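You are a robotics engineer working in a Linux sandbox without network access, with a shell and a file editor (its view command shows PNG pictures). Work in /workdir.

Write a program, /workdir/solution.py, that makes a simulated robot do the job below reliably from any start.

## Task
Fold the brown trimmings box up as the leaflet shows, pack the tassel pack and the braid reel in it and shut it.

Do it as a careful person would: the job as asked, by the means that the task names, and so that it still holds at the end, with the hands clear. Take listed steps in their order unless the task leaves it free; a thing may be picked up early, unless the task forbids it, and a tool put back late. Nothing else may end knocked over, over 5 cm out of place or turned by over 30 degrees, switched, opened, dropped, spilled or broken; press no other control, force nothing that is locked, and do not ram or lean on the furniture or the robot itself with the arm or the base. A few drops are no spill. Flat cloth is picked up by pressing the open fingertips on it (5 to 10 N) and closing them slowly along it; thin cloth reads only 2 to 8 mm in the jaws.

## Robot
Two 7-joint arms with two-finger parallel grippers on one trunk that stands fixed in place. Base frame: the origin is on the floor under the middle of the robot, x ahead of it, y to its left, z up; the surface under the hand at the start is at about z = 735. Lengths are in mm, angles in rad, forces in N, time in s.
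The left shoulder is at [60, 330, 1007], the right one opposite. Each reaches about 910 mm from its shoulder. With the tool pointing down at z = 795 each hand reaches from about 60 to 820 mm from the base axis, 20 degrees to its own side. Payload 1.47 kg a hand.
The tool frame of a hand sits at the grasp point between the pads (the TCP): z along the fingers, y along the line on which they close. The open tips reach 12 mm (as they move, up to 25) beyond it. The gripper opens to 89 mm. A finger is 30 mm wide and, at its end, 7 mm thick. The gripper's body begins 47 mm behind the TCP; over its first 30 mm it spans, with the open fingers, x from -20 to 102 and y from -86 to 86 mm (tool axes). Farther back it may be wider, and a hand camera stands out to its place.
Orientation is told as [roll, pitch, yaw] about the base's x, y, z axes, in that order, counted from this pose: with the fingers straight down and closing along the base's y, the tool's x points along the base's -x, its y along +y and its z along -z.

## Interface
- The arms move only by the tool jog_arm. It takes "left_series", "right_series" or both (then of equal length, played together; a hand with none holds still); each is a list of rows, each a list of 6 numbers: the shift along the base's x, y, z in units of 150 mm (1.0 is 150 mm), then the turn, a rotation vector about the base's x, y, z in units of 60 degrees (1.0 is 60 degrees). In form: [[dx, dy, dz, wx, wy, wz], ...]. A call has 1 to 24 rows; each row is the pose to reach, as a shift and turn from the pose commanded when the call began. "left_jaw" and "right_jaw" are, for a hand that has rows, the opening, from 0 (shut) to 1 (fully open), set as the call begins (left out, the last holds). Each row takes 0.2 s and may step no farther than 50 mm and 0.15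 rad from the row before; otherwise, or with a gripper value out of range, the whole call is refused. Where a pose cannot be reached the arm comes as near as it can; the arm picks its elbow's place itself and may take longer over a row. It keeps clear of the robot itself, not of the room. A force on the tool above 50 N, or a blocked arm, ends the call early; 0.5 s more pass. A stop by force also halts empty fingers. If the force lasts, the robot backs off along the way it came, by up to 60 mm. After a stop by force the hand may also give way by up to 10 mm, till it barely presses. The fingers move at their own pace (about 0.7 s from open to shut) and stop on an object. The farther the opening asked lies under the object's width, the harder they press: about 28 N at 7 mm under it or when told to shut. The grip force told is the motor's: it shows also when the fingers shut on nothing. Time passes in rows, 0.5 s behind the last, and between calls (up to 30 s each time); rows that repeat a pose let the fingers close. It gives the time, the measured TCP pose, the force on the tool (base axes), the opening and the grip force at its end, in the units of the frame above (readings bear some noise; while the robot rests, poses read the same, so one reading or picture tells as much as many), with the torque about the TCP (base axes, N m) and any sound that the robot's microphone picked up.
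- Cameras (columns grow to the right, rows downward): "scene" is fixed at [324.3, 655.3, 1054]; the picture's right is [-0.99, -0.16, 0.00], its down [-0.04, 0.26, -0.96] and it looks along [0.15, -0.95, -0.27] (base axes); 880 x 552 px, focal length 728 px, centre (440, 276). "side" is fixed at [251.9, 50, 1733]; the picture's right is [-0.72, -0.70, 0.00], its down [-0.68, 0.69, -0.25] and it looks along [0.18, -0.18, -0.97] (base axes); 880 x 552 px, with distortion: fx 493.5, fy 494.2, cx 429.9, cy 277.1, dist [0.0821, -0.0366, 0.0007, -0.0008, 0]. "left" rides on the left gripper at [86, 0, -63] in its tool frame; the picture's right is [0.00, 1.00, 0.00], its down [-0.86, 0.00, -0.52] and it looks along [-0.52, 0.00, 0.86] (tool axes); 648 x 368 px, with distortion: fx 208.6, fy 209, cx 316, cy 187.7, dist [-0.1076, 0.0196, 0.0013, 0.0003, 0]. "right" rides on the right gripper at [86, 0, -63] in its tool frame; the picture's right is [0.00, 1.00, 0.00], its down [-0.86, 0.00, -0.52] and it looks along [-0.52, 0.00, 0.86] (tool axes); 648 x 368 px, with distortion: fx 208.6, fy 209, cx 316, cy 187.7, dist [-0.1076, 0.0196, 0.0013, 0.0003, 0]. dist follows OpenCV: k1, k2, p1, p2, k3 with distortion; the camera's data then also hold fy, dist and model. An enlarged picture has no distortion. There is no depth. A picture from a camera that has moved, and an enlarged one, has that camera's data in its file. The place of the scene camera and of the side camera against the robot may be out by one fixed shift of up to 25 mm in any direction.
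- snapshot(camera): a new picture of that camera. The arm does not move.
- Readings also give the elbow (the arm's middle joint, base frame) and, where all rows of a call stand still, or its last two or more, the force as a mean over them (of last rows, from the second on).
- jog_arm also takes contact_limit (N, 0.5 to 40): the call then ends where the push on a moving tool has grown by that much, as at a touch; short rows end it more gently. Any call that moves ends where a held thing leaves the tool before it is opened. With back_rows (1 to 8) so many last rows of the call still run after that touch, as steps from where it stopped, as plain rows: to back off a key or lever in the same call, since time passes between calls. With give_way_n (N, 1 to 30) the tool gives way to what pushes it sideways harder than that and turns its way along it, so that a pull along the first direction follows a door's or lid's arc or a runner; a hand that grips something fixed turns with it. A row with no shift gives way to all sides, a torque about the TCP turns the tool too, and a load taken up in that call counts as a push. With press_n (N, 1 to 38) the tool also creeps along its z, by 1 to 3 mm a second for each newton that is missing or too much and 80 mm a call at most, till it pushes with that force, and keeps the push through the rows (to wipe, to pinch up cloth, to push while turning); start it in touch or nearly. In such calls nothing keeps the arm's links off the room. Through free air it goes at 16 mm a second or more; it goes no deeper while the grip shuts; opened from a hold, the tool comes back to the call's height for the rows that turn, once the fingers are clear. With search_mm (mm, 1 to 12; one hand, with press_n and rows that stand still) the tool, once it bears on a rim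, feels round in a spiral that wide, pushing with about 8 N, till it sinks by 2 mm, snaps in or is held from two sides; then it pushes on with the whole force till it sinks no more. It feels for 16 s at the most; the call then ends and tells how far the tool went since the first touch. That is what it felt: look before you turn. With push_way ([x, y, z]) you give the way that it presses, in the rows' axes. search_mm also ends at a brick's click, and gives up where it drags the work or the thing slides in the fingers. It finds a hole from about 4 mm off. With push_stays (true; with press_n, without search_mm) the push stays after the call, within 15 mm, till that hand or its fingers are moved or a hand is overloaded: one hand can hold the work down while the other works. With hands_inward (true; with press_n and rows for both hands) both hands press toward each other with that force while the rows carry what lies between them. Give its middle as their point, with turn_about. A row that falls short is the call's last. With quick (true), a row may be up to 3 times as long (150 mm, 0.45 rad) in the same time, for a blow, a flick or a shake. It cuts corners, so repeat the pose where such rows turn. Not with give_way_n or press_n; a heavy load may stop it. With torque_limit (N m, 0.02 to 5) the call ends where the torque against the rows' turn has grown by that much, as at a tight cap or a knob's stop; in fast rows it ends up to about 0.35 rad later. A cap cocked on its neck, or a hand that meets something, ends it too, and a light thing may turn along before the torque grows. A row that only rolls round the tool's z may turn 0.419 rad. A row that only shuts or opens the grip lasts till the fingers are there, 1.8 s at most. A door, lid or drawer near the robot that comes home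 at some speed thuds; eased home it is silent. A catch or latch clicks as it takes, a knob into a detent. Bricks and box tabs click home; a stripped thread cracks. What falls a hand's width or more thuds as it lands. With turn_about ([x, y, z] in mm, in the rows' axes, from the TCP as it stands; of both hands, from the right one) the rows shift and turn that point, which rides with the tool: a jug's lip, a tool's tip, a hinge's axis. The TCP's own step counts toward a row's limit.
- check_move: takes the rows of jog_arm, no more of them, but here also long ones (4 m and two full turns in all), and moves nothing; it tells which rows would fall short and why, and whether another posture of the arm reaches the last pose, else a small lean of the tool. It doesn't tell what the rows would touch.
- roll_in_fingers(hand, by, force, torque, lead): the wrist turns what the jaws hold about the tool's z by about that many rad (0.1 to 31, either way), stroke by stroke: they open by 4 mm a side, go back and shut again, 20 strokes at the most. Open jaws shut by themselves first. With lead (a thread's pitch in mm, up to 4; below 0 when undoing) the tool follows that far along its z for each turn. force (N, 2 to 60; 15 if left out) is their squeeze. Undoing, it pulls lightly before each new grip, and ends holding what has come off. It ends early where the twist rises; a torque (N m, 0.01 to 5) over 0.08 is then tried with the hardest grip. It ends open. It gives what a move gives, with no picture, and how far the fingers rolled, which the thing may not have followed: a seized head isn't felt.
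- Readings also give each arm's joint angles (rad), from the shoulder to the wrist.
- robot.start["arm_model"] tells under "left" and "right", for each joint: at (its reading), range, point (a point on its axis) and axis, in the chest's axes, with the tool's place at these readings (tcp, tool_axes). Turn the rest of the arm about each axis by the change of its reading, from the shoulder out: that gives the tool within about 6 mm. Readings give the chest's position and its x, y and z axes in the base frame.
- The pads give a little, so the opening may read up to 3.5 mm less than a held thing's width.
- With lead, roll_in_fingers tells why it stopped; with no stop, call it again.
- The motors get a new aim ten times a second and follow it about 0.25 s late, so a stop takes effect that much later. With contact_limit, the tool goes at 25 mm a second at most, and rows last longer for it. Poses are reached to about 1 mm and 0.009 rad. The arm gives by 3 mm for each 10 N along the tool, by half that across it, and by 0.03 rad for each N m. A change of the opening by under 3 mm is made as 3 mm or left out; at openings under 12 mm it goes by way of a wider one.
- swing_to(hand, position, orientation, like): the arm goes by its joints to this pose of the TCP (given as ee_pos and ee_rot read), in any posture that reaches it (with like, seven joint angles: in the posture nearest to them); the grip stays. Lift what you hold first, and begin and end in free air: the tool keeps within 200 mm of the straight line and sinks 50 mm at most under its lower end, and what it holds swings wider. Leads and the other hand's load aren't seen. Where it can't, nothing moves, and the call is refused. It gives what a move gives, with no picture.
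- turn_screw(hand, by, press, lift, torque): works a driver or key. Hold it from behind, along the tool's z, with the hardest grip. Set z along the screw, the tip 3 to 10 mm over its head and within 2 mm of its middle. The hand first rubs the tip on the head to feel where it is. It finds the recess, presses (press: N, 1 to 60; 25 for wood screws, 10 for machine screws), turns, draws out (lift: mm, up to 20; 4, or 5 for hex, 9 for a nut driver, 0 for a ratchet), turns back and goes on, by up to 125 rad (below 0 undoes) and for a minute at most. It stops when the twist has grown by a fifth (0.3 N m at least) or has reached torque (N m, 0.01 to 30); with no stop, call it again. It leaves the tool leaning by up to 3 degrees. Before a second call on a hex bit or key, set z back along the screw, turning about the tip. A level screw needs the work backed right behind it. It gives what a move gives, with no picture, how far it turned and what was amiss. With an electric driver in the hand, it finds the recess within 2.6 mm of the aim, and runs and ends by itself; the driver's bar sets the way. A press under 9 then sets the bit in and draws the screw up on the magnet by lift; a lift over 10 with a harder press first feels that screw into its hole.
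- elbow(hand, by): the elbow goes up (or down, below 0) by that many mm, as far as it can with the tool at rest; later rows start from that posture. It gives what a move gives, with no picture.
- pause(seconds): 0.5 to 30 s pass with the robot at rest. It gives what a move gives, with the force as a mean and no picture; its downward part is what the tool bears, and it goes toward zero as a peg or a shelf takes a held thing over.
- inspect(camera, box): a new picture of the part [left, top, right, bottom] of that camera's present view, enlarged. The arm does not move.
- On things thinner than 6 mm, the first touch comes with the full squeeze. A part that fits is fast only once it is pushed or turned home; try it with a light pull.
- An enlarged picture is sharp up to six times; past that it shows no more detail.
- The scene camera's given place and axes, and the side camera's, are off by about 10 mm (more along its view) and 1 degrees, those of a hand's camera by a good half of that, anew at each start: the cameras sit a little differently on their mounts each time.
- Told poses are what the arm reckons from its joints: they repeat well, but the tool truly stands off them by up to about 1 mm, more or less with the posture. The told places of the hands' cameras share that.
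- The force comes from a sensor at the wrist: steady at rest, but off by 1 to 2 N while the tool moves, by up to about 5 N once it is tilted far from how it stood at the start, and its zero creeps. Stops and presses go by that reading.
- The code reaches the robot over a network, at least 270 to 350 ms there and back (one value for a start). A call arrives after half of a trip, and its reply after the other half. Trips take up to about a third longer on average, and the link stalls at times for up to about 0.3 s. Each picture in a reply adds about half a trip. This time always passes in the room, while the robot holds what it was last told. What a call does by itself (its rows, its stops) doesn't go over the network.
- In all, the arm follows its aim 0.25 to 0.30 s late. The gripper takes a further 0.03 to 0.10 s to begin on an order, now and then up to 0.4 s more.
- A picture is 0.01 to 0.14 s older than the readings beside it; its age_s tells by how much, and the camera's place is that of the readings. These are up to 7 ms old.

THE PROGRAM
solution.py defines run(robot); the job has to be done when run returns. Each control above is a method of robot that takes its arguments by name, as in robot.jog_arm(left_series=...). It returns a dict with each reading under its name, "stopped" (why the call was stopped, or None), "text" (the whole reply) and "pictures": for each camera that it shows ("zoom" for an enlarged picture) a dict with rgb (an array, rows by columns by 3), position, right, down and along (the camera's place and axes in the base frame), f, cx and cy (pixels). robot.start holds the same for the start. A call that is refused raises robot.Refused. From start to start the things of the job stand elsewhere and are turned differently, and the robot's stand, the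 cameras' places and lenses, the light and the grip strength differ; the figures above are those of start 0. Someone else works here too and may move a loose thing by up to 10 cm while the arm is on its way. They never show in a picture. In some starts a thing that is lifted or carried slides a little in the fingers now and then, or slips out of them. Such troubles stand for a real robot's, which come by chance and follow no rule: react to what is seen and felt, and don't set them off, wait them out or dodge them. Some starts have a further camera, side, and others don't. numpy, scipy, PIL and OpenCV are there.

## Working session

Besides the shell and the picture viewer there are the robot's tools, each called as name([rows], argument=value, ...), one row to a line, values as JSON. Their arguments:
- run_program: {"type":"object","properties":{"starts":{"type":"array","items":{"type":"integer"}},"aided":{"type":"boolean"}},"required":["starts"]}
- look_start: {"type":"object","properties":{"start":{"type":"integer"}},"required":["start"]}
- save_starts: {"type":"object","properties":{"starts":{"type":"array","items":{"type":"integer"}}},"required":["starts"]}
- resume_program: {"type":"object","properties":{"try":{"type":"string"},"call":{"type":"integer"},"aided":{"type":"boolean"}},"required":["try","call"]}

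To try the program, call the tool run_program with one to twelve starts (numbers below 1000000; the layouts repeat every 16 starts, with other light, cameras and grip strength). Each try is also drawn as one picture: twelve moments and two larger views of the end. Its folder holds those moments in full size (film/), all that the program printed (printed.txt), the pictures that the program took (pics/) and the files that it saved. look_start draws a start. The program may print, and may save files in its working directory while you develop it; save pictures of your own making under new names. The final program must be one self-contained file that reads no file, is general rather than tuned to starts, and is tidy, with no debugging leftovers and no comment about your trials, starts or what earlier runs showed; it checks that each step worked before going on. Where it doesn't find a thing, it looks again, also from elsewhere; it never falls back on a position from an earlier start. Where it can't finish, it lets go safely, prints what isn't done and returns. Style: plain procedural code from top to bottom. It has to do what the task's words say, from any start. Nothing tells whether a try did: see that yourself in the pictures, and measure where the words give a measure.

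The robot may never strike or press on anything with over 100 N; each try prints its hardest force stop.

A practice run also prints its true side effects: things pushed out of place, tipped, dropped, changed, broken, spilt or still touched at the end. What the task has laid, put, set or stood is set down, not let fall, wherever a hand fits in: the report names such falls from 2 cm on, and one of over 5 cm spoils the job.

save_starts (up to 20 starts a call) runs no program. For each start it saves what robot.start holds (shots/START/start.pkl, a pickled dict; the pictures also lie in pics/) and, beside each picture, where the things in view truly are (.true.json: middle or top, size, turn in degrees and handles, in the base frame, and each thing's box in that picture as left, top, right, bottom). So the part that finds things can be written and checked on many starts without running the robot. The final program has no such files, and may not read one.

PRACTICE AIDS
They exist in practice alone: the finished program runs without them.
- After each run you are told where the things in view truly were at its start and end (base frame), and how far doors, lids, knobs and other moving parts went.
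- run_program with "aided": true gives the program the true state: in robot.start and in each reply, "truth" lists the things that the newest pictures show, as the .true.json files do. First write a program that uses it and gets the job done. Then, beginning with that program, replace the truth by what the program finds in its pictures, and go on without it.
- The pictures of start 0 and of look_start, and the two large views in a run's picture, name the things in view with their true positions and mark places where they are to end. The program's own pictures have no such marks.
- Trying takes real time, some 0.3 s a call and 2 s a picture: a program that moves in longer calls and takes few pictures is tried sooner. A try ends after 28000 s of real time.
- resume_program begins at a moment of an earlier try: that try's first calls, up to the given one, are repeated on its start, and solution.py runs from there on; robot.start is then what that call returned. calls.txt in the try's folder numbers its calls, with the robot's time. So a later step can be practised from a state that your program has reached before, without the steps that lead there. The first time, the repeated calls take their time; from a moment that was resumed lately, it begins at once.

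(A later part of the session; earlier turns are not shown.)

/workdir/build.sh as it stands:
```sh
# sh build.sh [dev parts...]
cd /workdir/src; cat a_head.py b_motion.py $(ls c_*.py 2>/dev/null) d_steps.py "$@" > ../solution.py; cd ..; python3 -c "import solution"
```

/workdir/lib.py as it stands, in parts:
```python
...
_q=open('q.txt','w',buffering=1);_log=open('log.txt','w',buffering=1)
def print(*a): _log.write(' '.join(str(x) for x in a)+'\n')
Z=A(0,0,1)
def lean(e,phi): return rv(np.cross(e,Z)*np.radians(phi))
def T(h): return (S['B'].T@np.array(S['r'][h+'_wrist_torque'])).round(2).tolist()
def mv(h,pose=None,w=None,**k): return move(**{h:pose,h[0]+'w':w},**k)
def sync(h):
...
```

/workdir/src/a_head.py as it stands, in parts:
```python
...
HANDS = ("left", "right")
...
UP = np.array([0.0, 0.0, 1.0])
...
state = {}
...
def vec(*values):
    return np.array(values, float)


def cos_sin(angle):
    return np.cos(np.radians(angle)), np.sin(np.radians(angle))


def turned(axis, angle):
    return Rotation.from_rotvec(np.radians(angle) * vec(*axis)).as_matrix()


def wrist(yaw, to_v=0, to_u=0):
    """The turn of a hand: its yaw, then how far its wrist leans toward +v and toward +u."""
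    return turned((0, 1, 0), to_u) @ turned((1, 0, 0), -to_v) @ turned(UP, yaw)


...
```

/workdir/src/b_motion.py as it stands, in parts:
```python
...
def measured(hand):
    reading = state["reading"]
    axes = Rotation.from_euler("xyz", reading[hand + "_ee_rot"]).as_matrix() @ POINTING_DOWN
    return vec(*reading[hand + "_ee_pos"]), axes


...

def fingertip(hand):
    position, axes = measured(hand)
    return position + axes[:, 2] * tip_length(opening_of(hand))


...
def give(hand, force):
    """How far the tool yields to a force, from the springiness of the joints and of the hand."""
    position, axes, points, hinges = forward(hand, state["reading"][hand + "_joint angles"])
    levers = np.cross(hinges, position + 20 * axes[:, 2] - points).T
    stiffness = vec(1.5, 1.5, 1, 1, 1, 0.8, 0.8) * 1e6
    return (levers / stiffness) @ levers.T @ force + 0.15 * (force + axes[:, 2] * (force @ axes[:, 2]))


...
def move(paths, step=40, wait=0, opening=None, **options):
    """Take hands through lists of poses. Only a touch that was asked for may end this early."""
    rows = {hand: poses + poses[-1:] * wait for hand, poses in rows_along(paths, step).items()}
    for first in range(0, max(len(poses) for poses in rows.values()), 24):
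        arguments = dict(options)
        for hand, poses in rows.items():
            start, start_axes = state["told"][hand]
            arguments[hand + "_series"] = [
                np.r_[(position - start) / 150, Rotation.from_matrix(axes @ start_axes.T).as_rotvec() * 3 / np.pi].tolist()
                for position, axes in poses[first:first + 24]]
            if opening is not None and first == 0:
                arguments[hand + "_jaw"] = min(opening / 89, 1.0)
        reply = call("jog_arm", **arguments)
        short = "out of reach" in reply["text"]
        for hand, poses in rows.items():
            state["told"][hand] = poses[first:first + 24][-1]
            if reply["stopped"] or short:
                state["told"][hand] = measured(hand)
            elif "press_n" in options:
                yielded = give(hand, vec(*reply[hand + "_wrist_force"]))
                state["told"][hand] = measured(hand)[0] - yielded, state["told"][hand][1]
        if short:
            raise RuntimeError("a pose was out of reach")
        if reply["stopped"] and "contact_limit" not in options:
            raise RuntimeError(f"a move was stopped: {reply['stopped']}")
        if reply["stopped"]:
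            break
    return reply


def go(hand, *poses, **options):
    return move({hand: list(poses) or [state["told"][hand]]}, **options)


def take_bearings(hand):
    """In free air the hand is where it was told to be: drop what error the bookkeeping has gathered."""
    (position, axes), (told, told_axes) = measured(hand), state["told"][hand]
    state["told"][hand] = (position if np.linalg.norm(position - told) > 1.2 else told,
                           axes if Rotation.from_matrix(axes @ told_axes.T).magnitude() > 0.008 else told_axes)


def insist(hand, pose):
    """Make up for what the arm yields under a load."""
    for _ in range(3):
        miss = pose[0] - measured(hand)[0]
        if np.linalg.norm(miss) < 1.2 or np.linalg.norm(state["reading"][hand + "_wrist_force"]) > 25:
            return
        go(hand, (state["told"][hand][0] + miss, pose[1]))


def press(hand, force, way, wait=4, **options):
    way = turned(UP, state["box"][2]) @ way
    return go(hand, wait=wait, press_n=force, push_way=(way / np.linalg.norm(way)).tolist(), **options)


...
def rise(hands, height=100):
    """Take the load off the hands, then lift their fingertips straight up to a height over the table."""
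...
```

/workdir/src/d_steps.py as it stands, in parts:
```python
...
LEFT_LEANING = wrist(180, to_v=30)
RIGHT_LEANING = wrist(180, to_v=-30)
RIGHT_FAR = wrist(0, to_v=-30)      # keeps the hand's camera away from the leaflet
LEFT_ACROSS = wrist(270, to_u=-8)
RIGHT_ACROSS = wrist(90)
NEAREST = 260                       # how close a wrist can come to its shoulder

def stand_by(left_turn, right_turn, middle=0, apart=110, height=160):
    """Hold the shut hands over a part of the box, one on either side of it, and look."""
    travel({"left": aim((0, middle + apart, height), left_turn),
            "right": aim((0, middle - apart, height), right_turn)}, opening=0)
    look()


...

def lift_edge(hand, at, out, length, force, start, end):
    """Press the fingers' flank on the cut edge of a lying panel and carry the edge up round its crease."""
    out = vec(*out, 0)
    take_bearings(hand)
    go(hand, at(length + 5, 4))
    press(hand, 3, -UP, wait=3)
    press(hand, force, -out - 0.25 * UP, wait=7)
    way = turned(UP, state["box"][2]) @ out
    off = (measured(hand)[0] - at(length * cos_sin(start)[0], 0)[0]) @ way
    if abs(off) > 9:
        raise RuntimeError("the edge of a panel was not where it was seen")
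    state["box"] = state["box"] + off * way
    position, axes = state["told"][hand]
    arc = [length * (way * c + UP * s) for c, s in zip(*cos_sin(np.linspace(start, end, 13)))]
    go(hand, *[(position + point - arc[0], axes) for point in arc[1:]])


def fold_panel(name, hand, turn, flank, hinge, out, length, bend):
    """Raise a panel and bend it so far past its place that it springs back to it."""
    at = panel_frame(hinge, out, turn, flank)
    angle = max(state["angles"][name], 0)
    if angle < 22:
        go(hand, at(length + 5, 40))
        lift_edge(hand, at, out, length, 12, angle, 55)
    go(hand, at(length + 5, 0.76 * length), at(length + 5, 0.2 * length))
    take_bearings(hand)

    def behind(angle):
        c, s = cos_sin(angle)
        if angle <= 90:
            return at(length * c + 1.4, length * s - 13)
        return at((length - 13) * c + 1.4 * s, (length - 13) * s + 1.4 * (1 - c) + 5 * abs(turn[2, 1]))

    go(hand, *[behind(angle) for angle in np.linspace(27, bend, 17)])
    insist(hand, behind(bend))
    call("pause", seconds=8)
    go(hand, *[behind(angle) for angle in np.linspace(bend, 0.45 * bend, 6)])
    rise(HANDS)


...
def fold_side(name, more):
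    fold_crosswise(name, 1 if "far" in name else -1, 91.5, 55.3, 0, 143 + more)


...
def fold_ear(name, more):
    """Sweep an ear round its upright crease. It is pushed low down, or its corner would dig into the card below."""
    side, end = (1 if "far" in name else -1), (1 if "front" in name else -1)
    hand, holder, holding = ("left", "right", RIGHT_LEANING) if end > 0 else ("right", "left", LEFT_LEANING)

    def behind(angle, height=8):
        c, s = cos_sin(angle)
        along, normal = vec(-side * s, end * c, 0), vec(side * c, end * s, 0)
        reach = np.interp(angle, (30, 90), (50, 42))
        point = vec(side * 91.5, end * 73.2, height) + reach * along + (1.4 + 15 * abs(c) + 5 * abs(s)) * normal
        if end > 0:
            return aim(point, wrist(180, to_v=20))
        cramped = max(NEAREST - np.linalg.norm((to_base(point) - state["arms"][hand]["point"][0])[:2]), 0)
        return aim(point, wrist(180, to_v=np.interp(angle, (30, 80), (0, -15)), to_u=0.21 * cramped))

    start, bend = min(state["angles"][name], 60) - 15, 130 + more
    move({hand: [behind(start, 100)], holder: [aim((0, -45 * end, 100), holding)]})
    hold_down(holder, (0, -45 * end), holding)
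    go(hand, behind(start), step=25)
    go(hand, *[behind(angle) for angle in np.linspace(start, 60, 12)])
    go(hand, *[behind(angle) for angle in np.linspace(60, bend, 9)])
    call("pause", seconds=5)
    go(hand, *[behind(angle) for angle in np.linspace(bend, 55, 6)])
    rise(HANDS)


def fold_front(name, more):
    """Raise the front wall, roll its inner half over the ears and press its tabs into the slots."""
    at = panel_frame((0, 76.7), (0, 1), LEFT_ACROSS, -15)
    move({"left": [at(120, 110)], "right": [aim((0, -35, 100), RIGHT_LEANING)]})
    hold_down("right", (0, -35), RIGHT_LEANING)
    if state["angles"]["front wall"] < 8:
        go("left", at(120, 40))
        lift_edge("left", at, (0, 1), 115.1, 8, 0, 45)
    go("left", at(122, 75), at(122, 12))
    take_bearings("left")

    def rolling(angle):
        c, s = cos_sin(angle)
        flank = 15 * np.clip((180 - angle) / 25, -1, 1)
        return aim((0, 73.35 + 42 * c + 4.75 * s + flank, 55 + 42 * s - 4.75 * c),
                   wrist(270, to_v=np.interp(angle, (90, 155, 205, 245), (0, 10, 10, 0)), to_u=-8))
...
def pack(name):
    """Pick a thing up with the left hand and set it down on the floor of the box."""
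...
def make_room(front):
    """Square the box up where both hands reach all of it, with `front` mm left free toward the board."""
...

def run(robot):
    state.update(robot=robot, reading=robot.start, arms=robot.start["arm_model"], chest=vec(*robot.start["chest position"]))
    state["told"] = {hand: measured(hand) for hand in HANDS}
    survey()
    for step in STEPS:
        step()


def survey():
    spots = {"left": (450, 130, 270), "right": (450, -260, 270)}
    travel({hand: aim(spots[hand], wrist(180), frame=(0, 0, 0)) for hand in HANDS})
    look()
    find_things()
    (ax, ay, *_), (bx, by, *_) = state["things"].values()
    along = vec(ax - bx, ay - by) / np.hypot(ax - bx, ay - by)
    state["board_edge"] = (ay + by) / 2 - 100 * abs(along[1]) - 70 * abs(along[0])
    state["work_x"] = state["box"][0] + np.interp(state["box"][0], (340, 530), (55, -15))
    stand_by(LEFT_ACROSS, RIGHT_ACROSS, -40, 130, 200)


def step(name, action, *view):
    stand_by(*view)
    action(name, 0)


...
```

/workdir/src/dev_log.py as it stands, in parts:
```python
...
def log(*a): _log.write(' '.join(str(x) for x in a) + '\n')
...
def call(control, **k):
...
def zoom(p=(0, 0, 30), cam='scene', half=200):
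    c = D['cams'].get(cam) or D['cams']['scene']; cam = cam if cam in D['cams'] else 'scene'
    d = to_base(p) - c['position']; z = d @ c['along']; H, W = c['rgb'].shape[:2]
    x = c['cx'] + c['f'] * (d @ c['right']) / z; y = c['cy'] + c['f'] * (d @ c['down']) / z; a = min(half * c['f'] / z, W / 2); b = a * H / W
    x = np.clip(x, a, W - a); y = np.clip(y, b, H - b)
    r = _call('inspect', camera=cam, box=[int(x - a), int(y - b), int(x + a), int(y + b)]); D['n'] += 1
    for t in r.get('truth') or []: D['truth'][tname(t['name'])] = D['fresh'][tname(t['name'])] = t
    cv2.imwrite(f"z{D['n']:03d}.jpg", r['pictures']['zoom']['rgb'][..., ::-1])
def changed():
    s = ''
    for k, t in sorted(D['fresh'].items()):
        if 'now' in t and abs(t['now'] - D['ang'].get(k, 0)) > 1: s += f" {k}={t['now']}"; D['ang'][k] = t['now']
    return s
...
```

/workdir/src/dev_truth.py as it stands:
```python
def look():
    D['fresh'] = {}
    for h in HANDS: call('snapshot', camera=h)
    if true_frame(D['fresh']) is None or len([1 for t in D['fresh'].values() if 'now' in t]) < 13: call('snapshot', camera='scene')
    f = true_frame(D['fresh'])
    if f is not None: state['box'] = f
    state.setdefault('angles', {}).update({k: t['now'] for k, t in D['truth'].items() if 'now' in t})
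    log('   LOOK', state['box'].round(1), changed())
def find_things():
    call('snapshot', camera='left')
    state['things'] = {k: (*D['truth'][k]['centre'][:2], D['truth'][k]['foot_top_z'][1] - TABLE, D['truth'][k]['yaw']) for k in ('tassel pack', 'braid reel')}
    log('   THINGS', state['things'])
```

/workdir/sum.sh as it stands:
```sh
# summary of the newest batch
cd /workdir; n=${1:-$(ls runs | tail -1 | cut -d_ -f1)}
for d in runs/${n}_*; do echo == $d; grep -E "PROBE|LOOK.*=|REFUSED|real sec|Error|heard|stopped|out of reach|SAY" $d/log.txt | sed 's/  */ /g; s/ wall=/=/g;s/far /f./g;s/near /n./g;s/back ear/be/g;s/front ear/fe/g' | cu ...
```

View /workdir/v/a.jpg

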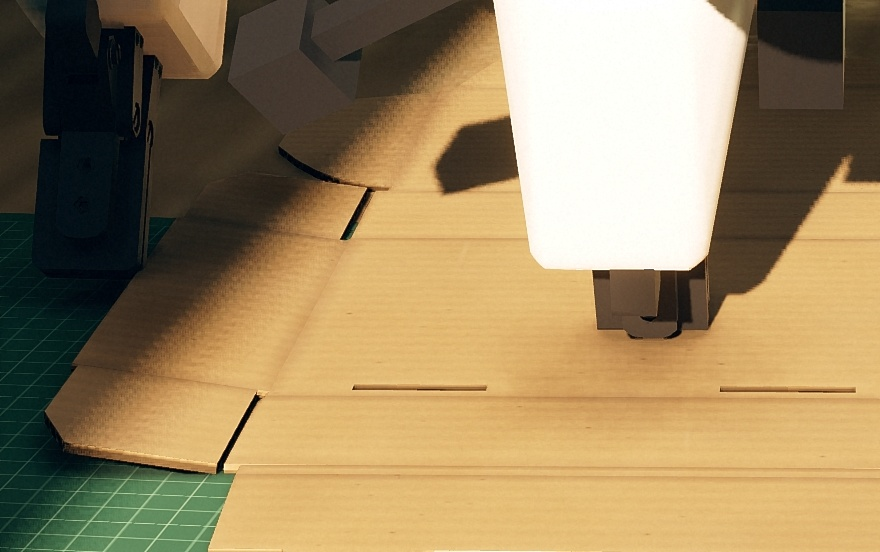

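```bash
cd /workdir
python3 - <<'EOF'
p='/workdir/src/d_steps.py';s=open(p).read()
a=s.index('def lift_edge');b=s.index('def fold_panel')
s=s[:a]+'''def lift_edge(hand, at, out, length, force, start, end):
    """Press the fingers' flank on the cut edge of a lying panel and carry the edge up round its crease."""
    out = turned(UP, state["box"][2]) @ (*out, 0)
    edge = length * cos_sin(start)[0]
    take_bearings(hand)
    go(hand, at(edge + 5, 5))
    zero = force_on(hand)
    press(hand, max(3 + zero[2], 1), -UP)
    position, axes = state["told"][hand]
    go(hand, (position - 11 * out, axes), step=4)
    for _ in range(4):
        surplus = force_on(hand) - zero - force * out - 3 * UP
        if abs(surplus @ out) < 1.5 and abs(surplus[2]) < 3:
            break
        go(hand, (state["told"][hand][0] + give(hand, surplus), axes), step=3)
    off = (measured(hand)[0] - at(edge, 0)[0]) @ out
    if abs(off) > 9:
        raise RuntimeError("the edge of a panel was not where it was seen")
    state["box"] = state["box"] + off * out
    angles = start + np.r_[np.degrees(np.arange(0, 14, 2) / length), np.linspace(20, end - start, 8)]
    arc = [length * (out * c + UP * s) for c, s in zip(*cos_sin(angles))]
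    go(hand, *[(state["told"][hand][0] + point - arc[0], axes) for point in arc[1:]], step=12)


'''+s[b:]
s=s.replace("143 + more)","148 + more)").replace("NEAREST = 260","NEAREST = 215").replace("115.1, 8, 0, 45","115.1, 11, 0, 45")
a=s.index('def run(robot)');b=s.index('def survey')
s=s[:a]+s[b:]
a=s.index('def step(')
s=s[:a]+'''def let_go():
    """Lift the hands clear, the one that pins the box last."""
    for hand in sorted(HANDS, key=lambda hand: force_on(hand)[2]):
        rise([hand], 130)


TRAY_VIEW = (LEFT_LEANING, RIGHT_LEANING)
OPEN_VIEW = (wrist(270), RIGHT_ACROSS, -100, 190, 170)

# The leaflet's steps: name, what does it, how the hands wait for it, the least and the usual angle after it.
STEPS = [
    ("far side", fold_side, (LEFT_LEANING, RIGHT_FAR), 78, 88),
    ("place", lambda *_: make_room(242), (LEFT_LEANING, RIGHT_FAR), 1, 1),
    ("near side", fold_side, TRAY_VIEW, 78, 88),
    ("far back ear", fold_ear, TRAY_VIEW, 62, 80),
    ("near back ear", fold_ear, TRAY_VIEW, 62, 80),
    ("far front ear", fold_ear, TRAY_VIEW, 62, 80),
    ("near front ear", fold_ear, TRAY_VIEW, 62, 80),
    ("front wall", fold_front, (LEFT_ACROSS, RIGHT_LEANING), 80, 90),
    ("place2", lambda *_: make_room(95), TRAY_VIEW, 1, 1),
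    ("near wing", fold_wing, (*TRAY_VIEW, -180), 86, 93),
    ("far wing", fold_wing, (LEFT_LEANING, RIGHT_FAR, -180), 86, 93),
    ("flap", fold_flap, (LEFT_LEANING, RIGHT_ACROSS, -180), 35, 57),
    ("back wall", fold_back, OPEN_VIEW, 22, 37),
    ("pack", lambda *_: pack("tassel pack"), OPEN_VIEW, 1, 1),
    ("reel", lambda *_: pack("braid reel"), OPEN_VIEW, 1, 1),
    ("lid", shut_lid, OPEN_VIEW, 85, 92),
    ("end", None, TRAY_VIEW, 1, 1),
]


def next_step():
    return next(step for step in STEPS if state["angles"].get(step[0], 0) < step[3])


def run(robot):
    state.update(robot=robot, reading=robot.start, arms=robot.start["arm_model"], chest=vec(*robot.start["chest position"]))
    state["told"] = {hand: measured(hand) for hand in HANDS}
    survey()
    work()


def work():
    tries = {}
    while True:
        name, action, view, least, usual = step = next_step()
        stand_by(*view)
        if next_step() is not step:
            continue
        tries[name] = tries.get(name, 0) + 1
        if action is None or tries[name] > 2:
            return
        try:
            action(name, 0)
            state["angles"][name] = usual
        except RuntimeError as trouble:
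            print(f"{name}: {trouble}")
            let_go()
'''
s=s.replace("130 + more","135 + more")
open(p,'w').write(s)
p='/workdir/src/b_motion.py';s=open(p).read()
s=s.replace('''def fingertip(hand):''','''def force_on(hand):
    return vec(*state["reading"][hand + "_wrist_force"])


def fingertip(hand):''').replace('give(hand, vec(*reply[hand + "_wrist_force"]))','give(hand, force_on(hand))').replace('np.linalg.norm(state["reading"][hand + "_wrist_force"])','np.linalg.norm(force_on(hand))')
open(p,'w').write(s)
p='/workdir/src/dev_truth.py';s=open(p).read()
s=s.replace("state.setdefault('angles', {}).update({k: t['now'] for k, t in D['truth'].items() if 'now' in t})","""state.setdefault('angles', {k[0]: 0 for k in STEPS}).update({k: t['now'] for k, t in D['fresh'].items() if 'now' in t})""").replace("call('snapshot', camera='scene')","call('snapshot', camera='scene') if 'box' not in state else zoom((0,-50,40),half=260)")
open(p,'w').write(s)
p='/workdir/src/dev_log.py';s=open(p).read()
s+='''def print(*a):
    log('SAY', *a)
    if 'box' in state: D['fresh'] = {}; zoom(); log('   NOW', changed())
_look = None
'''
open(p,'w').write(s)
EOF
cat >> src/dev_truth.py <<'EOF'
_look = look
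def look():
    n = D['n']; _look()
    pickle.dump(dict(box=state['box'], angles=dict(state['angles']), fresh=D['fresh']), open(f"t{n + 1:03d}.pkl", 'wb'))
EOF
sed -i 's/PROBE|LOOK.\*=/PROBE|NOW|LOOK.*=/; s/|stopped|/|passed its|blocked|/' sum.sh
sh build.sh dev_log.py dev_truth.py
```

```text
(no output)
```

run_program(starts=[0,6,8,9,14], aided=true)

```text
start 0: the program ran to its end; ended at 378 s after 195 calls; force stops 2, the hardest at 50 N; side effects: none; picture: runs/029_start0/film.png
truly, at the start (base frame, mm): brown trimmings box middle [484.0, -312.0, 736.0], turned -174.0 degrees; tassel pack middle [445.0, 173.0, 752.0], turned 65.0 degrees; brown trimmings box inside top [484.0, -313.0, 738.0], turned -174.0 degrees; braid reel middle [526.0, 124.0, 752.0], turned 49.0 degrees; trimmings board middle [483.0, 150.0, 739.0], turned 59.0 degrees; brown trimmings box right side middle [365.0, -324.0, 736.0], turned to -0.0 degrees (shut 90.0, open 0.0); brown trimmings box inner wall middle [467.0, -147.0, 736.0], turned to 0.0 degrees (shut 90.0, open 0.0); brown trimmings box right back ear middle [376.0, -426.0, 736.0], turned to 0.0 degrees (shut 90.0, open 0.0); brown trimmings box back wall middle [494.0, -415.0, 736.0], turned to -0.0 degrees (shut 90.0, open 0.0); brown trimmings box right front ear middle [355.0, -222.0, 736.0], turned to -0.0 degrees (shut 90.0, open 0.0); brown trimmings box wall top middle [470.0, -177.0, 736.0], turned to -0.0 degrees (shut 90.0, open 0.0); brown trimmings box front wall middle [473.0, -208.0, 736.0], turned to -0.0 degrees (shut 90.0, open 0.0); brown trimmings box left front ear middle [592.0, -198.0, 736.0], turned to -0.0 degrees (shut 90.0, open 0.0); brown trimmings box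 right lid wing middle [397.0, -528.0, 736.0], turned to 0.0 degrees (shut 90.0, open 0.0); brown trimmings box left side middle [602.0, -300.0, 736.0], turned to -0.0 degrees (shut 90.0, open 0.0); brown trimmings box lid middle [504.0, -514.0, 736.0], turned to 0.0 degrees (shut 90.0, open 0.0)
truly, at the end (base frame, mm): brown trimmings box middle [470.0, -201.0, 737.0], turned 178.0 degrees; tassel pack middle [445.0, 173.0, 752.0], turned 65.0 degrees; brown trimmings box inside top [470.0, -203.0, 738.0], turned 178.0 degrees; braid reel middle [526.0, 124.0, 752.0], turned 49.0 degrees; brown trimmings box inner wall middle [475.0, -83.0, 801.0], turned to 44.2 degrees (shut 90.0, open 0.0); brown trimmings box wall top middle [475.0, -79.0, 772.0], turned to 23.2 degrees (shut 90.0, open 0.0); brown trimmings box front wall middle [474.0, -102.0, 753.0], turned to 36.5 degrees (shut 90.0, open 0.0); brown trimmings box right front ear middle [408.0, -119.0, 767.0], turned to 78.5 degrees (shut 90.0, open 0.0); brown trimmings box right back ear middle [401.0, -277.0, 767.0], turned to 78.3 degrees (shut 90.0, open 0.0); brown trimmings box left back ear middle [531.0, -283.0, 766.0], turned to 78.7 degrees (shut 90.0, open 0.0); brown trimmings box left front ear middle [537.0, -126.0, 766.0], turned to 81.2 degrees (shut 90.0, open 0.0); brown trimmings box back wall middle [466.0, -305.0, 737.0], turned to -0.0 degrees (shut 90.0, open 0.0); brown trimmings box lid middle [462.0, -404.0, 736.0], turned to 0.0 degrees (shut 90.0, open 0.0); brown trimmings box right side middle [376.0, -197.0, 764.0], turned to 84.4 degrees (shut 90.0, open 0.0); brown trimmings box left side middle [563.0, -205.0, 764.0], turned to 86.4 degrees (shut 90.0, open 0.0); brown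 trimmings box right lid wing middle [354.0, -403.0, 737.0], turned to 0.1 degrees (shut 90.0, open 0.0)
truly, parts that move: brown trimmings box right side turns from 90 (shut) to 0 (open) degrees: -0 at the start, -0 to 146.5 on the way, 84.4 at the end; brown trimmings box inner wall turns from 90 (shut) to 0 (open) degrees: 0 at the start, -0.6 to 98.4 on the way, 44.2 at the end; brown trimmings box right back ear turns from 90 (shut) to 0 (open) degrees: 0 at the start, -27.9 to 135.1 on the way, 78.3 at the end; brown trimmings box back wall turns from 90 (shut) to 0 (open) degrees: -0 at the start, -0.2 to 0.2 on the way, -0 at the end; brown trimmings box right front ear turns from 90 (shut) to 0 (open) degrees: -0 at the start, -27.9 to 133.9 on the way, 78.5 at the end; brown trimmings box wall top turns from 90 (shut) to 0 (open) degrees: -0 at the start, -0 to 56.1 on the way, 23.2 at the end; brown trimmings box front wall turns from 90 (shut) to 0 (open) degrees: -0 at the start, -0 to 91.7 on the way, 36.5 at the end; brown trimmings box left front ear turns from 90 (shut) to 0 (open) degrees: -0 at the start, -30.4 to 135.1 on the way, 81.2 at the end

start 6: the program ran to its end; ended at 403 s after 206 calls; force stops 1, the hardest at 50 N; side effects: none; picture: runs/029_start6/film.png
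truly, at the start (base frame, mm): brown trimmings box middle [410.0, -179.0, 736.0], turned -146.0 degrees; tassel pack middle [372.0, 194.0, 752.0], turned 124.0 degrees; brown trimmings box inside top [411.0, -181.0, 738.0], turned -146.0 degrees; braid reel middle [456.0, 238.0, 752.0], turned 108.0 degrees; trimmings board middle [412.0, 215.0, 739.0], turned 118.0 degrees; brown trimmings box left front ear middle [451.0, -28.0, 736.0], turned to -0.0 degrees (shut 90.0, open 0.0); brown trimmings box back wall middle [469.0, -266.0, 736.0], turned to -0.0 degrees (shut 90.0, open 0.0); brown trimmings box left side middle [509.0, -112.0, 736.0], turned to -0.0 degrees (shut 90.0, open 0.0); brown trimmings box front wall middle [352.0, -93.0, 736.0], turned to -0.0 degrees (shut 90.0, open 0.0); brown trimmings box right side middle [312.0, -246.0, 736.0], turned to -0.0 degrees (shut 90.0, open 0.0); brown trimmings box left back ear middle [567.0, -197.0, 736.0], turned to 0.0 degrees (shut 90.0, open 0.0); brown trimmings box right back ear middle [370.0, -331.0, 736.0], turned to 0.0 degrees (shut 90.0, open 0.0); brown trimmings box inner wall middle [317.0, -43.0, 736.0], turned to -0.0 degrees (shut 90.0, open 0.0); brown trimmings box wall top middle [334.0, -68.0, 736.0], turned to -0.0 degrees (shut 90.0, open 0.0); brown trimmings box right front ear middle [254.0, -162.0, 736.0], turned to -0.0 degrees (shut 90.0, open 0.0); brown trimmings box lid middle [525.0, -347.0, 736.0], turned to 0.0 degrees (shut 90.0, open 0.0)
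truly, at the end (base frame, mm): brown trimmings box middle [436.0, -114.0, 736.0], turned -179.0 degrees; tassel pack middle [372.0, 194.0, 752.0], turned 124.0 degrees; brown trimmings box inside top [436.0, -115.0, 738.0], turned -179.0 degrees; braid reel middle [456.0, 238.0, 752.0], turned 108.0 degrees; brown trimmings box inner wall middle [434.0, -16.0, 796.0], turned to 71.4 degrees (shut 90.0, open 0.0); brown trimmings box wall top middle [434.0, 5.0, 776.0], turned to 30.6 degrees (shut 90.0, open 0.0); brown trimmings box front wall middle [434.0, -16.0, 755.0], turned to 41.6 degrees (shut 90.0, open 0.0); brown trimmings box right front ear middle [370.0, -38.0, 766.0], turned to 83.0 degrees (shut 90.0, open 0.0); brown trimmings box right back ear middle [373.0, -193.0, 766.0], turned to 80.5 degrees (shut 90.0, open 0.0); brown trimmings box left back ear middle [500.0, -192.0, 764.0], turned to 78.7 degrees (shut 90.0, open 0.0); brown trimmings box left front ear middle [497.0, -37.0, 764.0], turned to 85.6 degrees (shut 90.0, open 0.0); brown trimmings box back wall middle [437.0, -218.0, 736.0], turned to 0.0 degrees (shut 90.0, open 0.0); brown trimmings box lid middle [439.0, -317.0, 736.0], turned to -0.0 degrees (shut 90.0, open 0.0); brown trimmings box right side middle [343.0, -115.0, 764.0], turned to 86.8 degrees (shut 90.0, open 0.0); brown trimmings box left side middle [528.0, -112.0, 764.0], turned to 89.2 degrees (shut 90.0, open 0.0); brown trimmings box right lid wing middle [331.0, -322.0, 737.0], turned to 0.1 degrees (shut 90.0, open 0.0)
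truly, parts that move: brown trimmings box left front ear turns from 90 (shut) to 0 (open) degrees: -0 at the start, -49 to 136.8 on the way, 85.6 at the end; brown trimmings box back wall turns from 90 (shut) to 0 (open) degrees: -0 at the start, -0.7 to 0.3 on the way, 0 at the end; brown trimmings box left side turns from 90 (shut) to 0 (open) degrees: -0 at the start, -0 to 152.2 on the way, 89.2 at the end; brown trimmings box front wall turns from 90 (shut) to 0 (open) degrees: -0 at the start, -0 to 92.4 on the way, 41.6 at the end; brown trimmings box right side turns from 90 (shut) to 0 (open) degrees: -0 at the start, -0 to 147.2 on the way, 86.8 at the end; brown trimmings box left back ear turns from 90 (shut) to 0 (open) degrees: 0 at the start, -49 to 135.8 on the way, 78.7 at the end; brown trimmings box right back ear turns from 90 (shut) to 0 (open) degrees: 0 at the start, -28.9 to 138.5 on the way, 80.5 at the end; brown trimmings box inner wall turns from 90 (shut) to 0 (open) degrees: -0 at the start, -0.3 to 120.2 on the way, 71.4 at the end

start 8: the program ran to its end; ended at 374 s after 191 calls; force stops 0; side effects: none; picture: runs/029_start8/film.png
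truly, at the start (base frame, mm): brown trimmings box middle [360.0, -148.0, 736.0], turned 176.0 degrees; tassel pack middle [472.0, 211.0, 752.0], turned -116.0 degrees; brown trimmings box inside top [360.0, -150.0, 738.0], turned 176.0 degrees; braid reel middle [391.0, 262.0, 752.0], turned -132.0 degrees; brown trimmings box left side middle [479.0, -157.0, 736.0], turned to -0.0 degrees (shut 90.0, open 0.0); brown trimmings box left front ear middle [486.0, -54.0, 736.0], turned to -0.0 degrees (shut 90.0, open 0.0); brown trimmings box left back ear middle [472.0, -259.0, 736.0], turned to 0.0 degrees (shut 90.0, open 0.0); brown trimmings box front wall middle [368.0, -44.0, 736.0], turned to -0.0 degrees (shut 90.0, open 0.0); brown trimmings box back wall middle [353.0, -252.0, 736.0], turned to -0.0 degrees (shut 90.0, open 0.0); brown trimmings box wall top middle [370.0, -13.0, 736.0], turned to -0.0 degrees (shut 90.0, open 0.0); brown trimmings box inner wall middle [372.0, 17.0, 736.0], turned to -0.0 degrees (shut 90.0, open 0.0); trimmings board middle [434.0, 235.0, 739.0], turned -122.0 degrees; brown trimmings box right side middle [242.0, -140.0, 736.0], turned to -0.0 degrees (shut 90.0, open 0.0); brown trimmings box right front ear middle [249.0, -38.0, 736.0], turned to -0.0 degrees (shut 90.0, open 0.0); brown trimmings box left lid wing middle [454.0, -362.0, 736.0], turned to 0.0 degrees (shut 90.0, open 0.0); box folding leaflet middle [735.0, -96.0, 868.0], turned -79.0 degrees
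truly, at the end (base frame, mm): brown trimmings box middle [406.0, -106.0, 737.0], turned -179.0 degrees; tassel pack middle [472.0, 211.0, 752.0], turned -116.0 degrees; brown trimmings box inside top [406.0, -108.0, 738.0], turned -179.0 degrees; braid reel middle [391.0, 262.0, 752.0], turned -132.0 degrees; brown trimmings box inner wall middle [404.0, -7.0, 795.0], turned to 70.5 degrees (shut 90.0, open 0.0); brown trimmings box wall top middle [403.0, 14.0, 775.0], turned to 31.3 degrees (shut 90.0, open 0.0); brown trimmings box front wall middle [404.0, -8.0, 754.0], turned to 40.2 degrees (shut 90.0, open 0.0); brown trimmings box left back ear middle [471.0, -185.0, 766.0], turned to 76.9 degrees (shut 90.0, open 0.0); brown trimmings box right front ear middle [340.0, -30.0, 766.0], turned to 82.7 degrees (shut 90.0, open 0.0); brown trimmings box right back ear middle [343.0, -185.0, 766.0], turned to 80.1 degrees (shut 90.0, open 0.0); brown trimmings box left front ear middle [468.0, -28.0, 766.0], turned to 82.4 degrees (shut 90.0, open 0.0); brown trimmings box back wall middle [407.0, -210.0, 737.0], turned to -0.0 degrees (shut 90.0, open 0.0); brown trimmings box lid middle [409.0, -309.0, 736.0], turned to 0.0 degrees (shut 90.0, open 0.0); brown trimmings box right side middle [312.0, -108.0, 764.0], turned to 86.8 degrees (shut 90.0, open 0.0); brown trimmings box left side middle [499.0, -104.0, 764.0], turned to 86.6 degrees (shut 90.0, open 0.0); brown trimmings box left lid wing middle [517.0, -311.0, 737.0], turned to 0.0 degrees (shut 90.0, open 0.0)
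truly, parts that move: brown trimmings box left side turns from 90 (shut) to 0 (open) degrees: -0 at the start, -0 to 146.8 on the way, 86.6 at the end; brown trimmings box left front ear turns from 90 (shut) to 0 (open) degrees: -0 at the start, -27.9 to 134.9 on the way, 82.4 at the end; brown trimmings box left back ear turns from 90 (shut) to 0 (open) degrees: 0 at the start, -27.9 to 133.2 on the way, 76.9 at the end; brown trimmings box front wall turns from 90 (shut) to 0 (open) degrees: -0 at the start, -0 to 91.8 on the way, 40.2 at the end; brown trimmings box back wall turns from 90 (shut) to 0 (open) degrees: -0 at the start, -1.1 to 0.4 on the way, -0 at the end; brown trimmings box wall top turns from 90 (shut) to 0 (open) degrees: -0 at the start, -0.7 to 57.3 on the way, 31.3 at the end; brown trimmings box inner wall turns from 90 (shut) to 0 (open) degrees: -0 at the start, -0.3 to 118 on the way, 70.5 at the end; brown trimmings box right side turns from 90 (shut) to 0 (open) degrees: -0 at the start, -0 to 147.1 on the way, 86.8 at the end

start 9: the program ran to its end; ended at 361 s after 191 calls; force stops 0; side effects: none; picture: runs/029_start9/film.png
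truly, at the start (base frame, mm): brown trimmings box middle [430.0, -73.0, 736.0], turned 166.0 degrees; tassel pack middle [522.0, 256.0, 752.0], turned -104.0 degrees; brown trimmings box inside top [429.0, -75.0, 738.0], turned 166.0 degrees; braid reel middle [432.0, 288.0, 752.0], turned -120.0 degrees; brown trimmings box back wall middle [404.0, -174.0, 736.0], turned to -0.0 degrees (shut 90.0, open 0.0); brown trimmings box left back ear middle [520.0, -201.0, 736.0], turned to 0.0 degrees (shut 90.0, open 0.0); brown trimmings box left side middle [545.0, -102.0, 736.0], turned to -0.0 degrees (shut 90.0, open 0.0); brown trimmings box lid middle [381.0, -270.0, 736.0], turned to -0.0 degrees (shut 90.0, open 0.0); brown trimmings box right back ear middle [289.0, -144.0, 736.0], turned to 0.0 degrees (shut 90.0, open 0.0); brown trimmings box right side middle [314.0, -44.0, 736.0], turned to -0.0 degrees (shut 90.0, open 0.0); trimmings board middle [479.0, 271.0, 739.0], turned -110.0 degrees; brown trimmings box front wall middle [455.0, 28.0, 736.0], turned to -0.0 degrees (shut 90.0, open 0.0); brown trimmings box left lid wing middle [485.0, -300.0, 736.0], turned to 0.0 degrees (shut 90.0, open 0.0); brown trimmings box left front ear middle [570.0, -2.0, 736.0], turned to -0.0 degrees (shut 90.0, open 0.0); brown trimmings box wall top middle [462.0, 58.0, 736.0], turned to -0.0 degrees (shut 90.0, open 0.0); brown trimmings box inner wall middle [469.0, 88.0, 736.0], turned to -0.0 degrees (shut 90.0, open 0.0)
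truly, at the end (base frame, mm): brown trimmings box middle [448.0, -31.0, 737.0], turned -180.0 degrees; tassel pack middle [522.0, 256.0, 752.0], turned -104.0 degrees; brown trimmings box inside top [448.0, -33.0, 738.0], turned -180.0 degrees; braid reel middle [432.0, 288.0, 752.0], turned -120.0 degrees; brown trimmings box inner wall middle [448.0, 68.0, 795.0], turned to 69.7 degrees (shut 90.0, open 0.0); brown trimmings box wall top middle [448.0, 89.0, 775.0], turned to 33.1 degrees (shut 90.0, open 0.0); brown trimmings box front wall middle [448.0, 67.0, 754.0], turned to 39.7 degrees (shut 90.0, open 0.0); brown trimmings box right front ear middle [384.0, 46.0, 766.0], turned to 82.5 degrees (shut 90.0, open 0.0); brown trimmings box right back ear middle [385.0, -110.0, 766.0], turned to 78.8 degrees (shut 90.0, open 0.0); brown trimmings box left back ear middle [513.0, -110.0, 766.0], turned to 78.1 degrees (shut 90.0, open 0.0); brown trimmings box left front ear middle [512.0, 47.0, 766.0], turned to 82.2 degrees (shut 90.0, open 0.0); brown trimmings box back wall middle [449.0, -135.0, 737.0], turned to -0.0 degrees (shut 90.0, open 0.0); brown trimmings box lid middle [450.0, -234.0, 736.0], turned to 0.0 degrees (shut 90.0, open 0.0); brown trimmings box right side middle [355.0, -31.0, 764.0], turned to 86.8 degrees (shut 90.0, open 0.0); brown trimmings box left side middle [542.0, -30.0, 764.0], turned to 86.5 degrees (shut 90.0, open 0.0); brown trimmings box right lid wing middle [342.0, -238.0, 737.0], turned to 0.1 degrees (shut 90.0, open 0.0)
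truly, parts that move: brown trimmings box back wall turns from 90 (shut) to 0 (open) degrees: -0 at the start, -0.9 to 0.3 on the way, -0 at the end; brown trimmings box left back ear turns from 90 (shut) to 0 (open) degrees: 0 at the start, -27.9 to 135 on the way, 78.1 at the end; brown trimmings box left side turns from 90 (shut) to 0 (open) degrees: -0 at the start, -0 to 146.9 on the way, 86.5 at the end; brown trimmings box lid turns from 90 (shut) to 0 (open) degrees: -0 at the start, -0.4 to 0.1 on the way, 0 at the end; brown trimmings box right back ear turns from 90 (shut) to 0 (open) degrees: 0 at the start, -28.1 to 136.4 on the way, 78.8 at the end; brown trimmings box right side turns from 90 (shut) to 0 (open) degrees: -0 at the start, -0 to 147 on the way, 86.8 at the end; brown trimmings box front wall turns from 90 (shut) to 0 (open) degrees: -0 at the start, -0 to 91.9 on the way, 39.7 at the end; brown trimmings box left lid wing turns from 90 (shut) to 0 (open) degrees: 0 at the start, 0 to 0.1 on the way, 0 at the end

start 14: the program ran to its end; ended at 423 s after 213 calls; force stops 1, the hardest at 50 N; side effects: none; picture: runs/029_start14/film.png
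truly, at the start (base frame, mm): brown trimmings box middle [532.0, -237.0, 736.0], turned -179.0 degrees; tassel pack middle [514.0, 132.0, 752.0], turned -14.0 degrees; brown trimmings box inside top [532.0, -239.0, 738.0], turned -179.0 degrees; braid reel middle [482.0, 43.0, 752.0], turned -30.0 degrees; brown trimmings box right back ear middle [415.0, -341.0, 736.0], turned to 0.0 degrees (shut 90.0, open 0.0); brown trimmings box right side middle [413.0, -239.0, 736.0], turned to -0.0 degrees (shut 90.0, open 0.0); brown trimmings box back wall middle [534.0, -341.0, 736.0], turned to -0.0 degrees (shut 90.0, open 0.0); trimmings board middle [499.0, 90.0, 739.0], turned -20.0 degrees; brown trimmings box right lid wing middle [427.0, -445.0, 736.0], turned to 0.0 degrees (shut 90.0, open 0.0); brown trimmings box lid middle [535.0, -440.0, 736.0], turned to 0.0 degrees (shut 90.0, open 0.0); brown trimmings box right front ear middle [412.0, -136.0, 736.0], turned to -0.0 degrees (shut 90.0, open 0.0); brown trimmings box front wall middle [531.0, -133.0, 736.0], turned to -0.0 degrees (shut 90.0, open 0.0); brown trimmings box left back ear middle [653.0, -338.0, 736.0], turned to 0.0 degrees (shut 90.0, open 0.0); brown trimmings box left side middle [651.0, -235.0, 736.0], turned to -0.0 degrees (shut 90.0, open 0.0); brown trimmings box wall top middle [530.0, -102.0, 736.0], turned to -0.0 degrees (shut 90.0, open 0.0); brown trimmings box left lid wing middle [643.0, -442.0, 736.0], turned to 0.0 degrees (shut 90.0, open 0.0)
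truly, at the end (base frame, mm): brown trimmings box middle [505.0, -235.0, 737.0], turned 178.0 degrees; tassel pack middle [514.0, 132.0, 752.0], turned -14.0 degrees; brown trimmings box inside top [505.0, -237.0, 738.0], turned 178.0 degrees; braid reel middle [482.0, 43.0, 752.0], turned -30.0 degrees; brown trimmings box inner wall middle [508.0, -149.0, 796.0], turned to 71.5 degrees (shut 90.0, open 0.0); brown trimmings box wall top middle [509.0, -124.0, 783.0], turned to 35.3 degrees (shut 90.0, open 0.0); brown trimmings box front wall middle [508.0, -141.0, 758.0], turned to 51.6 degrees (shut 90.0, open 0.0); brown trimmings box left back ear middle [567.0, -317.0, 765.0], turned to 77.5 degrees (shut 90.0, open 0.0); brown trimmings box right back ear middle [438.0, -313.0, 765.0], turned to 77.2 degrees (shut 90.0, open 0.0); brown trimmings box right front ear middle [444.0, -157.0, 765.0], turned to 85.0 degrees (shut 90.0, open 0.0); brown trimmings box left front ear middle [571.0, -161.0, 765.0], turned to 85.2 degrees (shut 90.0, open 0.0); brown trimmings box back wall middle [502.0, -339.0, 737.0], turned to -0.0 degrees (shut 90.0, open 0.0); brown trimmings box lid middle [498.0, -438.0, 736.0], turned to 0.0 degrees (shut 90.0, open 0.0); brown trimmings box right side middle [412.0, -232.0, 764.0], turned to 87.1 degrees (shut 90.0, open 0.0); brown trimmings box left side middle [598.0, -238.0, 764.0], turned to 87.3 degrees (shut 90.0, open 0.0); brown trimmings box left lid wing middle [606.0, -445.0, 737.0], turned to 0.0 degrees (shut 90.0, open 0.0)
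truly, parts that move: brown trimmings box right back ear turns from 90 (shut) to 0 (open) degrees: 0 at the start, -27.9 to 133.2 on the way, 77.2 at the end; brown trimmings box right side turns from 90 (shut) to 0 (open) degrees: -0 at the start, -0 to 146.6 on the way, 87.1 at the end; brown trimmings box back wall turns from 90 (shut) to 0 (open) degrees: -0 at the start, -0 to 0.2 on the way, -0 at the end; brown trimmings box right lid wing turns from 90 (shut) to 0 (open) degrees: 0 at the start, 0 to 0.1 on the way, 0.1 at the end; brown trimmings box lid turns from 90 (shut) to 0 (open) degrees: 0 at the start, -0.2 to 0 on the way, 0 at the end; brown trimmings box right front ear turns from 90 (shut) to 0 (open) degrees: -0 at the start, -27.9 to 133.2 on the way, 85 at the end; brown trimmings box front wall turns from 90 (shut) to 0 (open) degrees: -0 at the start, -0 to 93.1 on the way, 51.6 at the end; brown trimmings box left back ear turns from 90 (shut) to 0 (open) degrees: 0 at the start, -27.9 to 133.7 on the way, 77.5 at the end
```

```bash
sh /workdir/sum.sh "" 200
```

```text
== runs/029_start0
 LOOK [ 481.7 -311. 5.6] f.be=-13.9 f.fe=-13.9 f.side=87.4
 LOOK [ 484.8 -205.2 -0. ] n.be=-12.9 n.fe=-12.9 n.side=87.0
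 LOOK [ 484.2 -204. 0. ] f.be=79.0 f.side=85.3
 LOOK [ 483.8 -203.2 -0. ] n.be=78.7 n.side=84.9
 LOOK [ 483.8 -203.2 -0. ] f.fe=78.7 f.side=84.2
 LOOK [ 483.2 -203.2 0. ] n.fe=77.9
[141] 286s work/fold_front: L[-1.9,32.3,22.4] F[0,-1,1] stopped in row 7 (right hand): the force on the tool passed its limit at 50 N (the readings are from after the stop); the commanded pose is now 
SAY front wall: a move was stopped: stopped in row 7 (right hand): the force on the tool passed its limit at 50 N (the readings are from after the stop); the commanded pose is now the measured one
 NOW f.fe=89.4 f.side=85.8 front=88.5 inner=98.4 n.fe=89.4 wall top=47.0
 LOOK [ 482.6 -198.8 0.5] f.fe=83.5 front=48.8 inner=52.8 n.fe=83.5 wall top=27.9
 LOOK [ 482.4 -198.6 0.3] f.fe=65.4 f.side=69.3 front=41.6 inner=51.7 n.fe=81.7
[182] 359s fold_crosswise/fold_panel: L[-15.4,10.1,5.0] F[-1,3,5] R[96.6,-17.8,48.4] F[1,0,0] stopped in row 16 (left hand): the force on the tool passed its limit at 50 N (the readings are from after
SAY f.side: a move was stopped: stopped in row 16 (left hand): the force on the tool passed its limit at 50 N (the readings are from after the stop); the commanded pose is now the measured one
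 NOW f.fe=83.0 f.side=88.7 front=30.3 inner=44.4 n.fe=77.7 wall top=23.3
 LOOK [ 470. -201.2 -2.4] f.fe=81.2 f.side=86.4 front=36.5
real seconds 697
== runs/029_start14
 LOOK [ 530.9 -236.8 0.6] f.be=-12.8 f.fe=-12.8 f.side=87.2
 LOOK [ 518.4 -272. -0.2] n.be=-12.9 n.fe=-12.9 n.side=87.0
 LOOK [ 518.2 -271.2 0. ] f.be=77.9 f.side=84.4
 LOOK [ 517.2 -270.2 0. ] n.be=77.6 n.side=84.7
 LOOK [ 517.2 -270.2 0. ] f.fe=79.0 f.side=82.0
 LOOK [ 516.8 -270.2 -0. ] n.fe=77.5 n.side=83.6
 LOOK [ 516.2 -269.8 0. ] f.side=70.7 front=2.5 inner=-1.3 wall top=-1.5
[165] 338s fold_crosswise/fold_panel: R[96.6,-17.9,48.5] F[-1,0,0] stopped in row 16 (left hand): the force on the tool passed its limit at 50 N (the readings are from after the stop); the commanded p
SAY f.side: a move was stopped: stopped in row 16 (left hand): the force on the tool passed its limit at 50 N (the readings are from after the stop); the commanded pose is now the measured one
 NOW f.side=89.9 inner=-0.1 wall top=0.1
 LOOK [ 504. -273.4 -2.9] f.side=87.9
 LOOK [ 505.4 -235. -1.9] f.fe=85.2 front=51.6 inner=71.5 n.fe=85.0 n.side=87.1 wall top=35.3
real seconds 780
== runs/029_start6
[26] 47s fold_panel/lift_edge: R[161.5,-11.6,4.2] F[0,0,0] stopped in row 3 (left hand): the force on the tool passed its limit at 50 N (the readings are from after the stop); the commanded pose is no
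SAY f.side: a move was stopped: stopped in row 3 (left hand): the force on the tool passed its limit at 50 N (the readings are from after the stop); the commanded pose is now the measured one
 NOW 
 LOOK [ 406.9 -181.4 33.5] f.be=-23.6 f.fe=-23.7 f.side=89.8
 LOOK [ 438.6 -152.8 -0.2] n.be=-13.3 n.fe=-13.4 n.side=87.3
 LOOK [ 438.2 -152.2 0. ] f.be=79.2 f.side=86.9
 LOOK [ 438.2 -152. 0. ] n.be=81.0 n.side=85.1
 LOOK [ 437.8 -152.2 -0. ] f.fe=79.9
 LOOK [ 437.2 -152.2 0. ] n.fe=80.0
 LOOK [ 435.4 -114.6 1. ] f.fe=85.5 front=51.3 inner=71.4 n.fe=85.5 n.side=87.7 wall top=30.3
 LOOK [ 435.6 -113.6 1. ] f.side=89.2 front=41.6 n.fe=83.0
real seconds 762
== runs/029_start8
 LOOK [ 358.4 -148.4 -4.1] f.be=-12.9 f.fe=-12.9 f.side=87.1
 LOOK [ 408.6 -148.2 -0.2] n.be=-13.4 n.fe=-13.4 n.side=87.4
 LOOK [ 408.2 -147.4 -0.2] f.be=77.4 f.side=85.0
 LOOK [ 408.2 -146.8 0. ] n.be=80.5 n.side=84.9
 LOOK [ 407.4 -147.4 0.3] f.fe=78.6
 LOOK [ 407.2 -147.2 0. ] n.fe=78.6 n.side=83.8
 LOOK [ 405.4 -106.6 1. ] f.fe=85.1 f.side=87.3 front=50.8 inner=70.6 n.fe=85.4 n.side=87.7 wall top=30.7
 LOOK [ 405.6 -105.6 1. ] f.fe=82.4 front=40.2 n.fe=82.7
real seconds 722
== runs/029_start9
 LOOK [428.3 -72.7 -14. ] f.be=-12.9 f.fe=-12.9 f.side=87.1
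 LOOK [451.8 -72.8 -0. ] n.be=-13.2 n.fe=-13.2 n.side=87.4
 LOOK [451.6 -72.2 0.2] f.be=78.6 f.side=84.6
 LOOK [451.4 -72. 0.2] n.be=79.3 n.side=84.9
 LOOK [450.8 -72.4 0.2] f.fe=78.5
 LOOK [450.6 -72.4 0.3] n.fe=78.7
 LOOK [448.8 -31.6 0.2] f.fe=85.0 f.side=87.2 front=50.8 inner=69.8 n.fe=85.3 n.side=87.5 wall top=32.6
 LOOK [448.4 -30.6 0.3] f.fe=82.2 front=39.7 n.fe=82.5
real seconds 684
```

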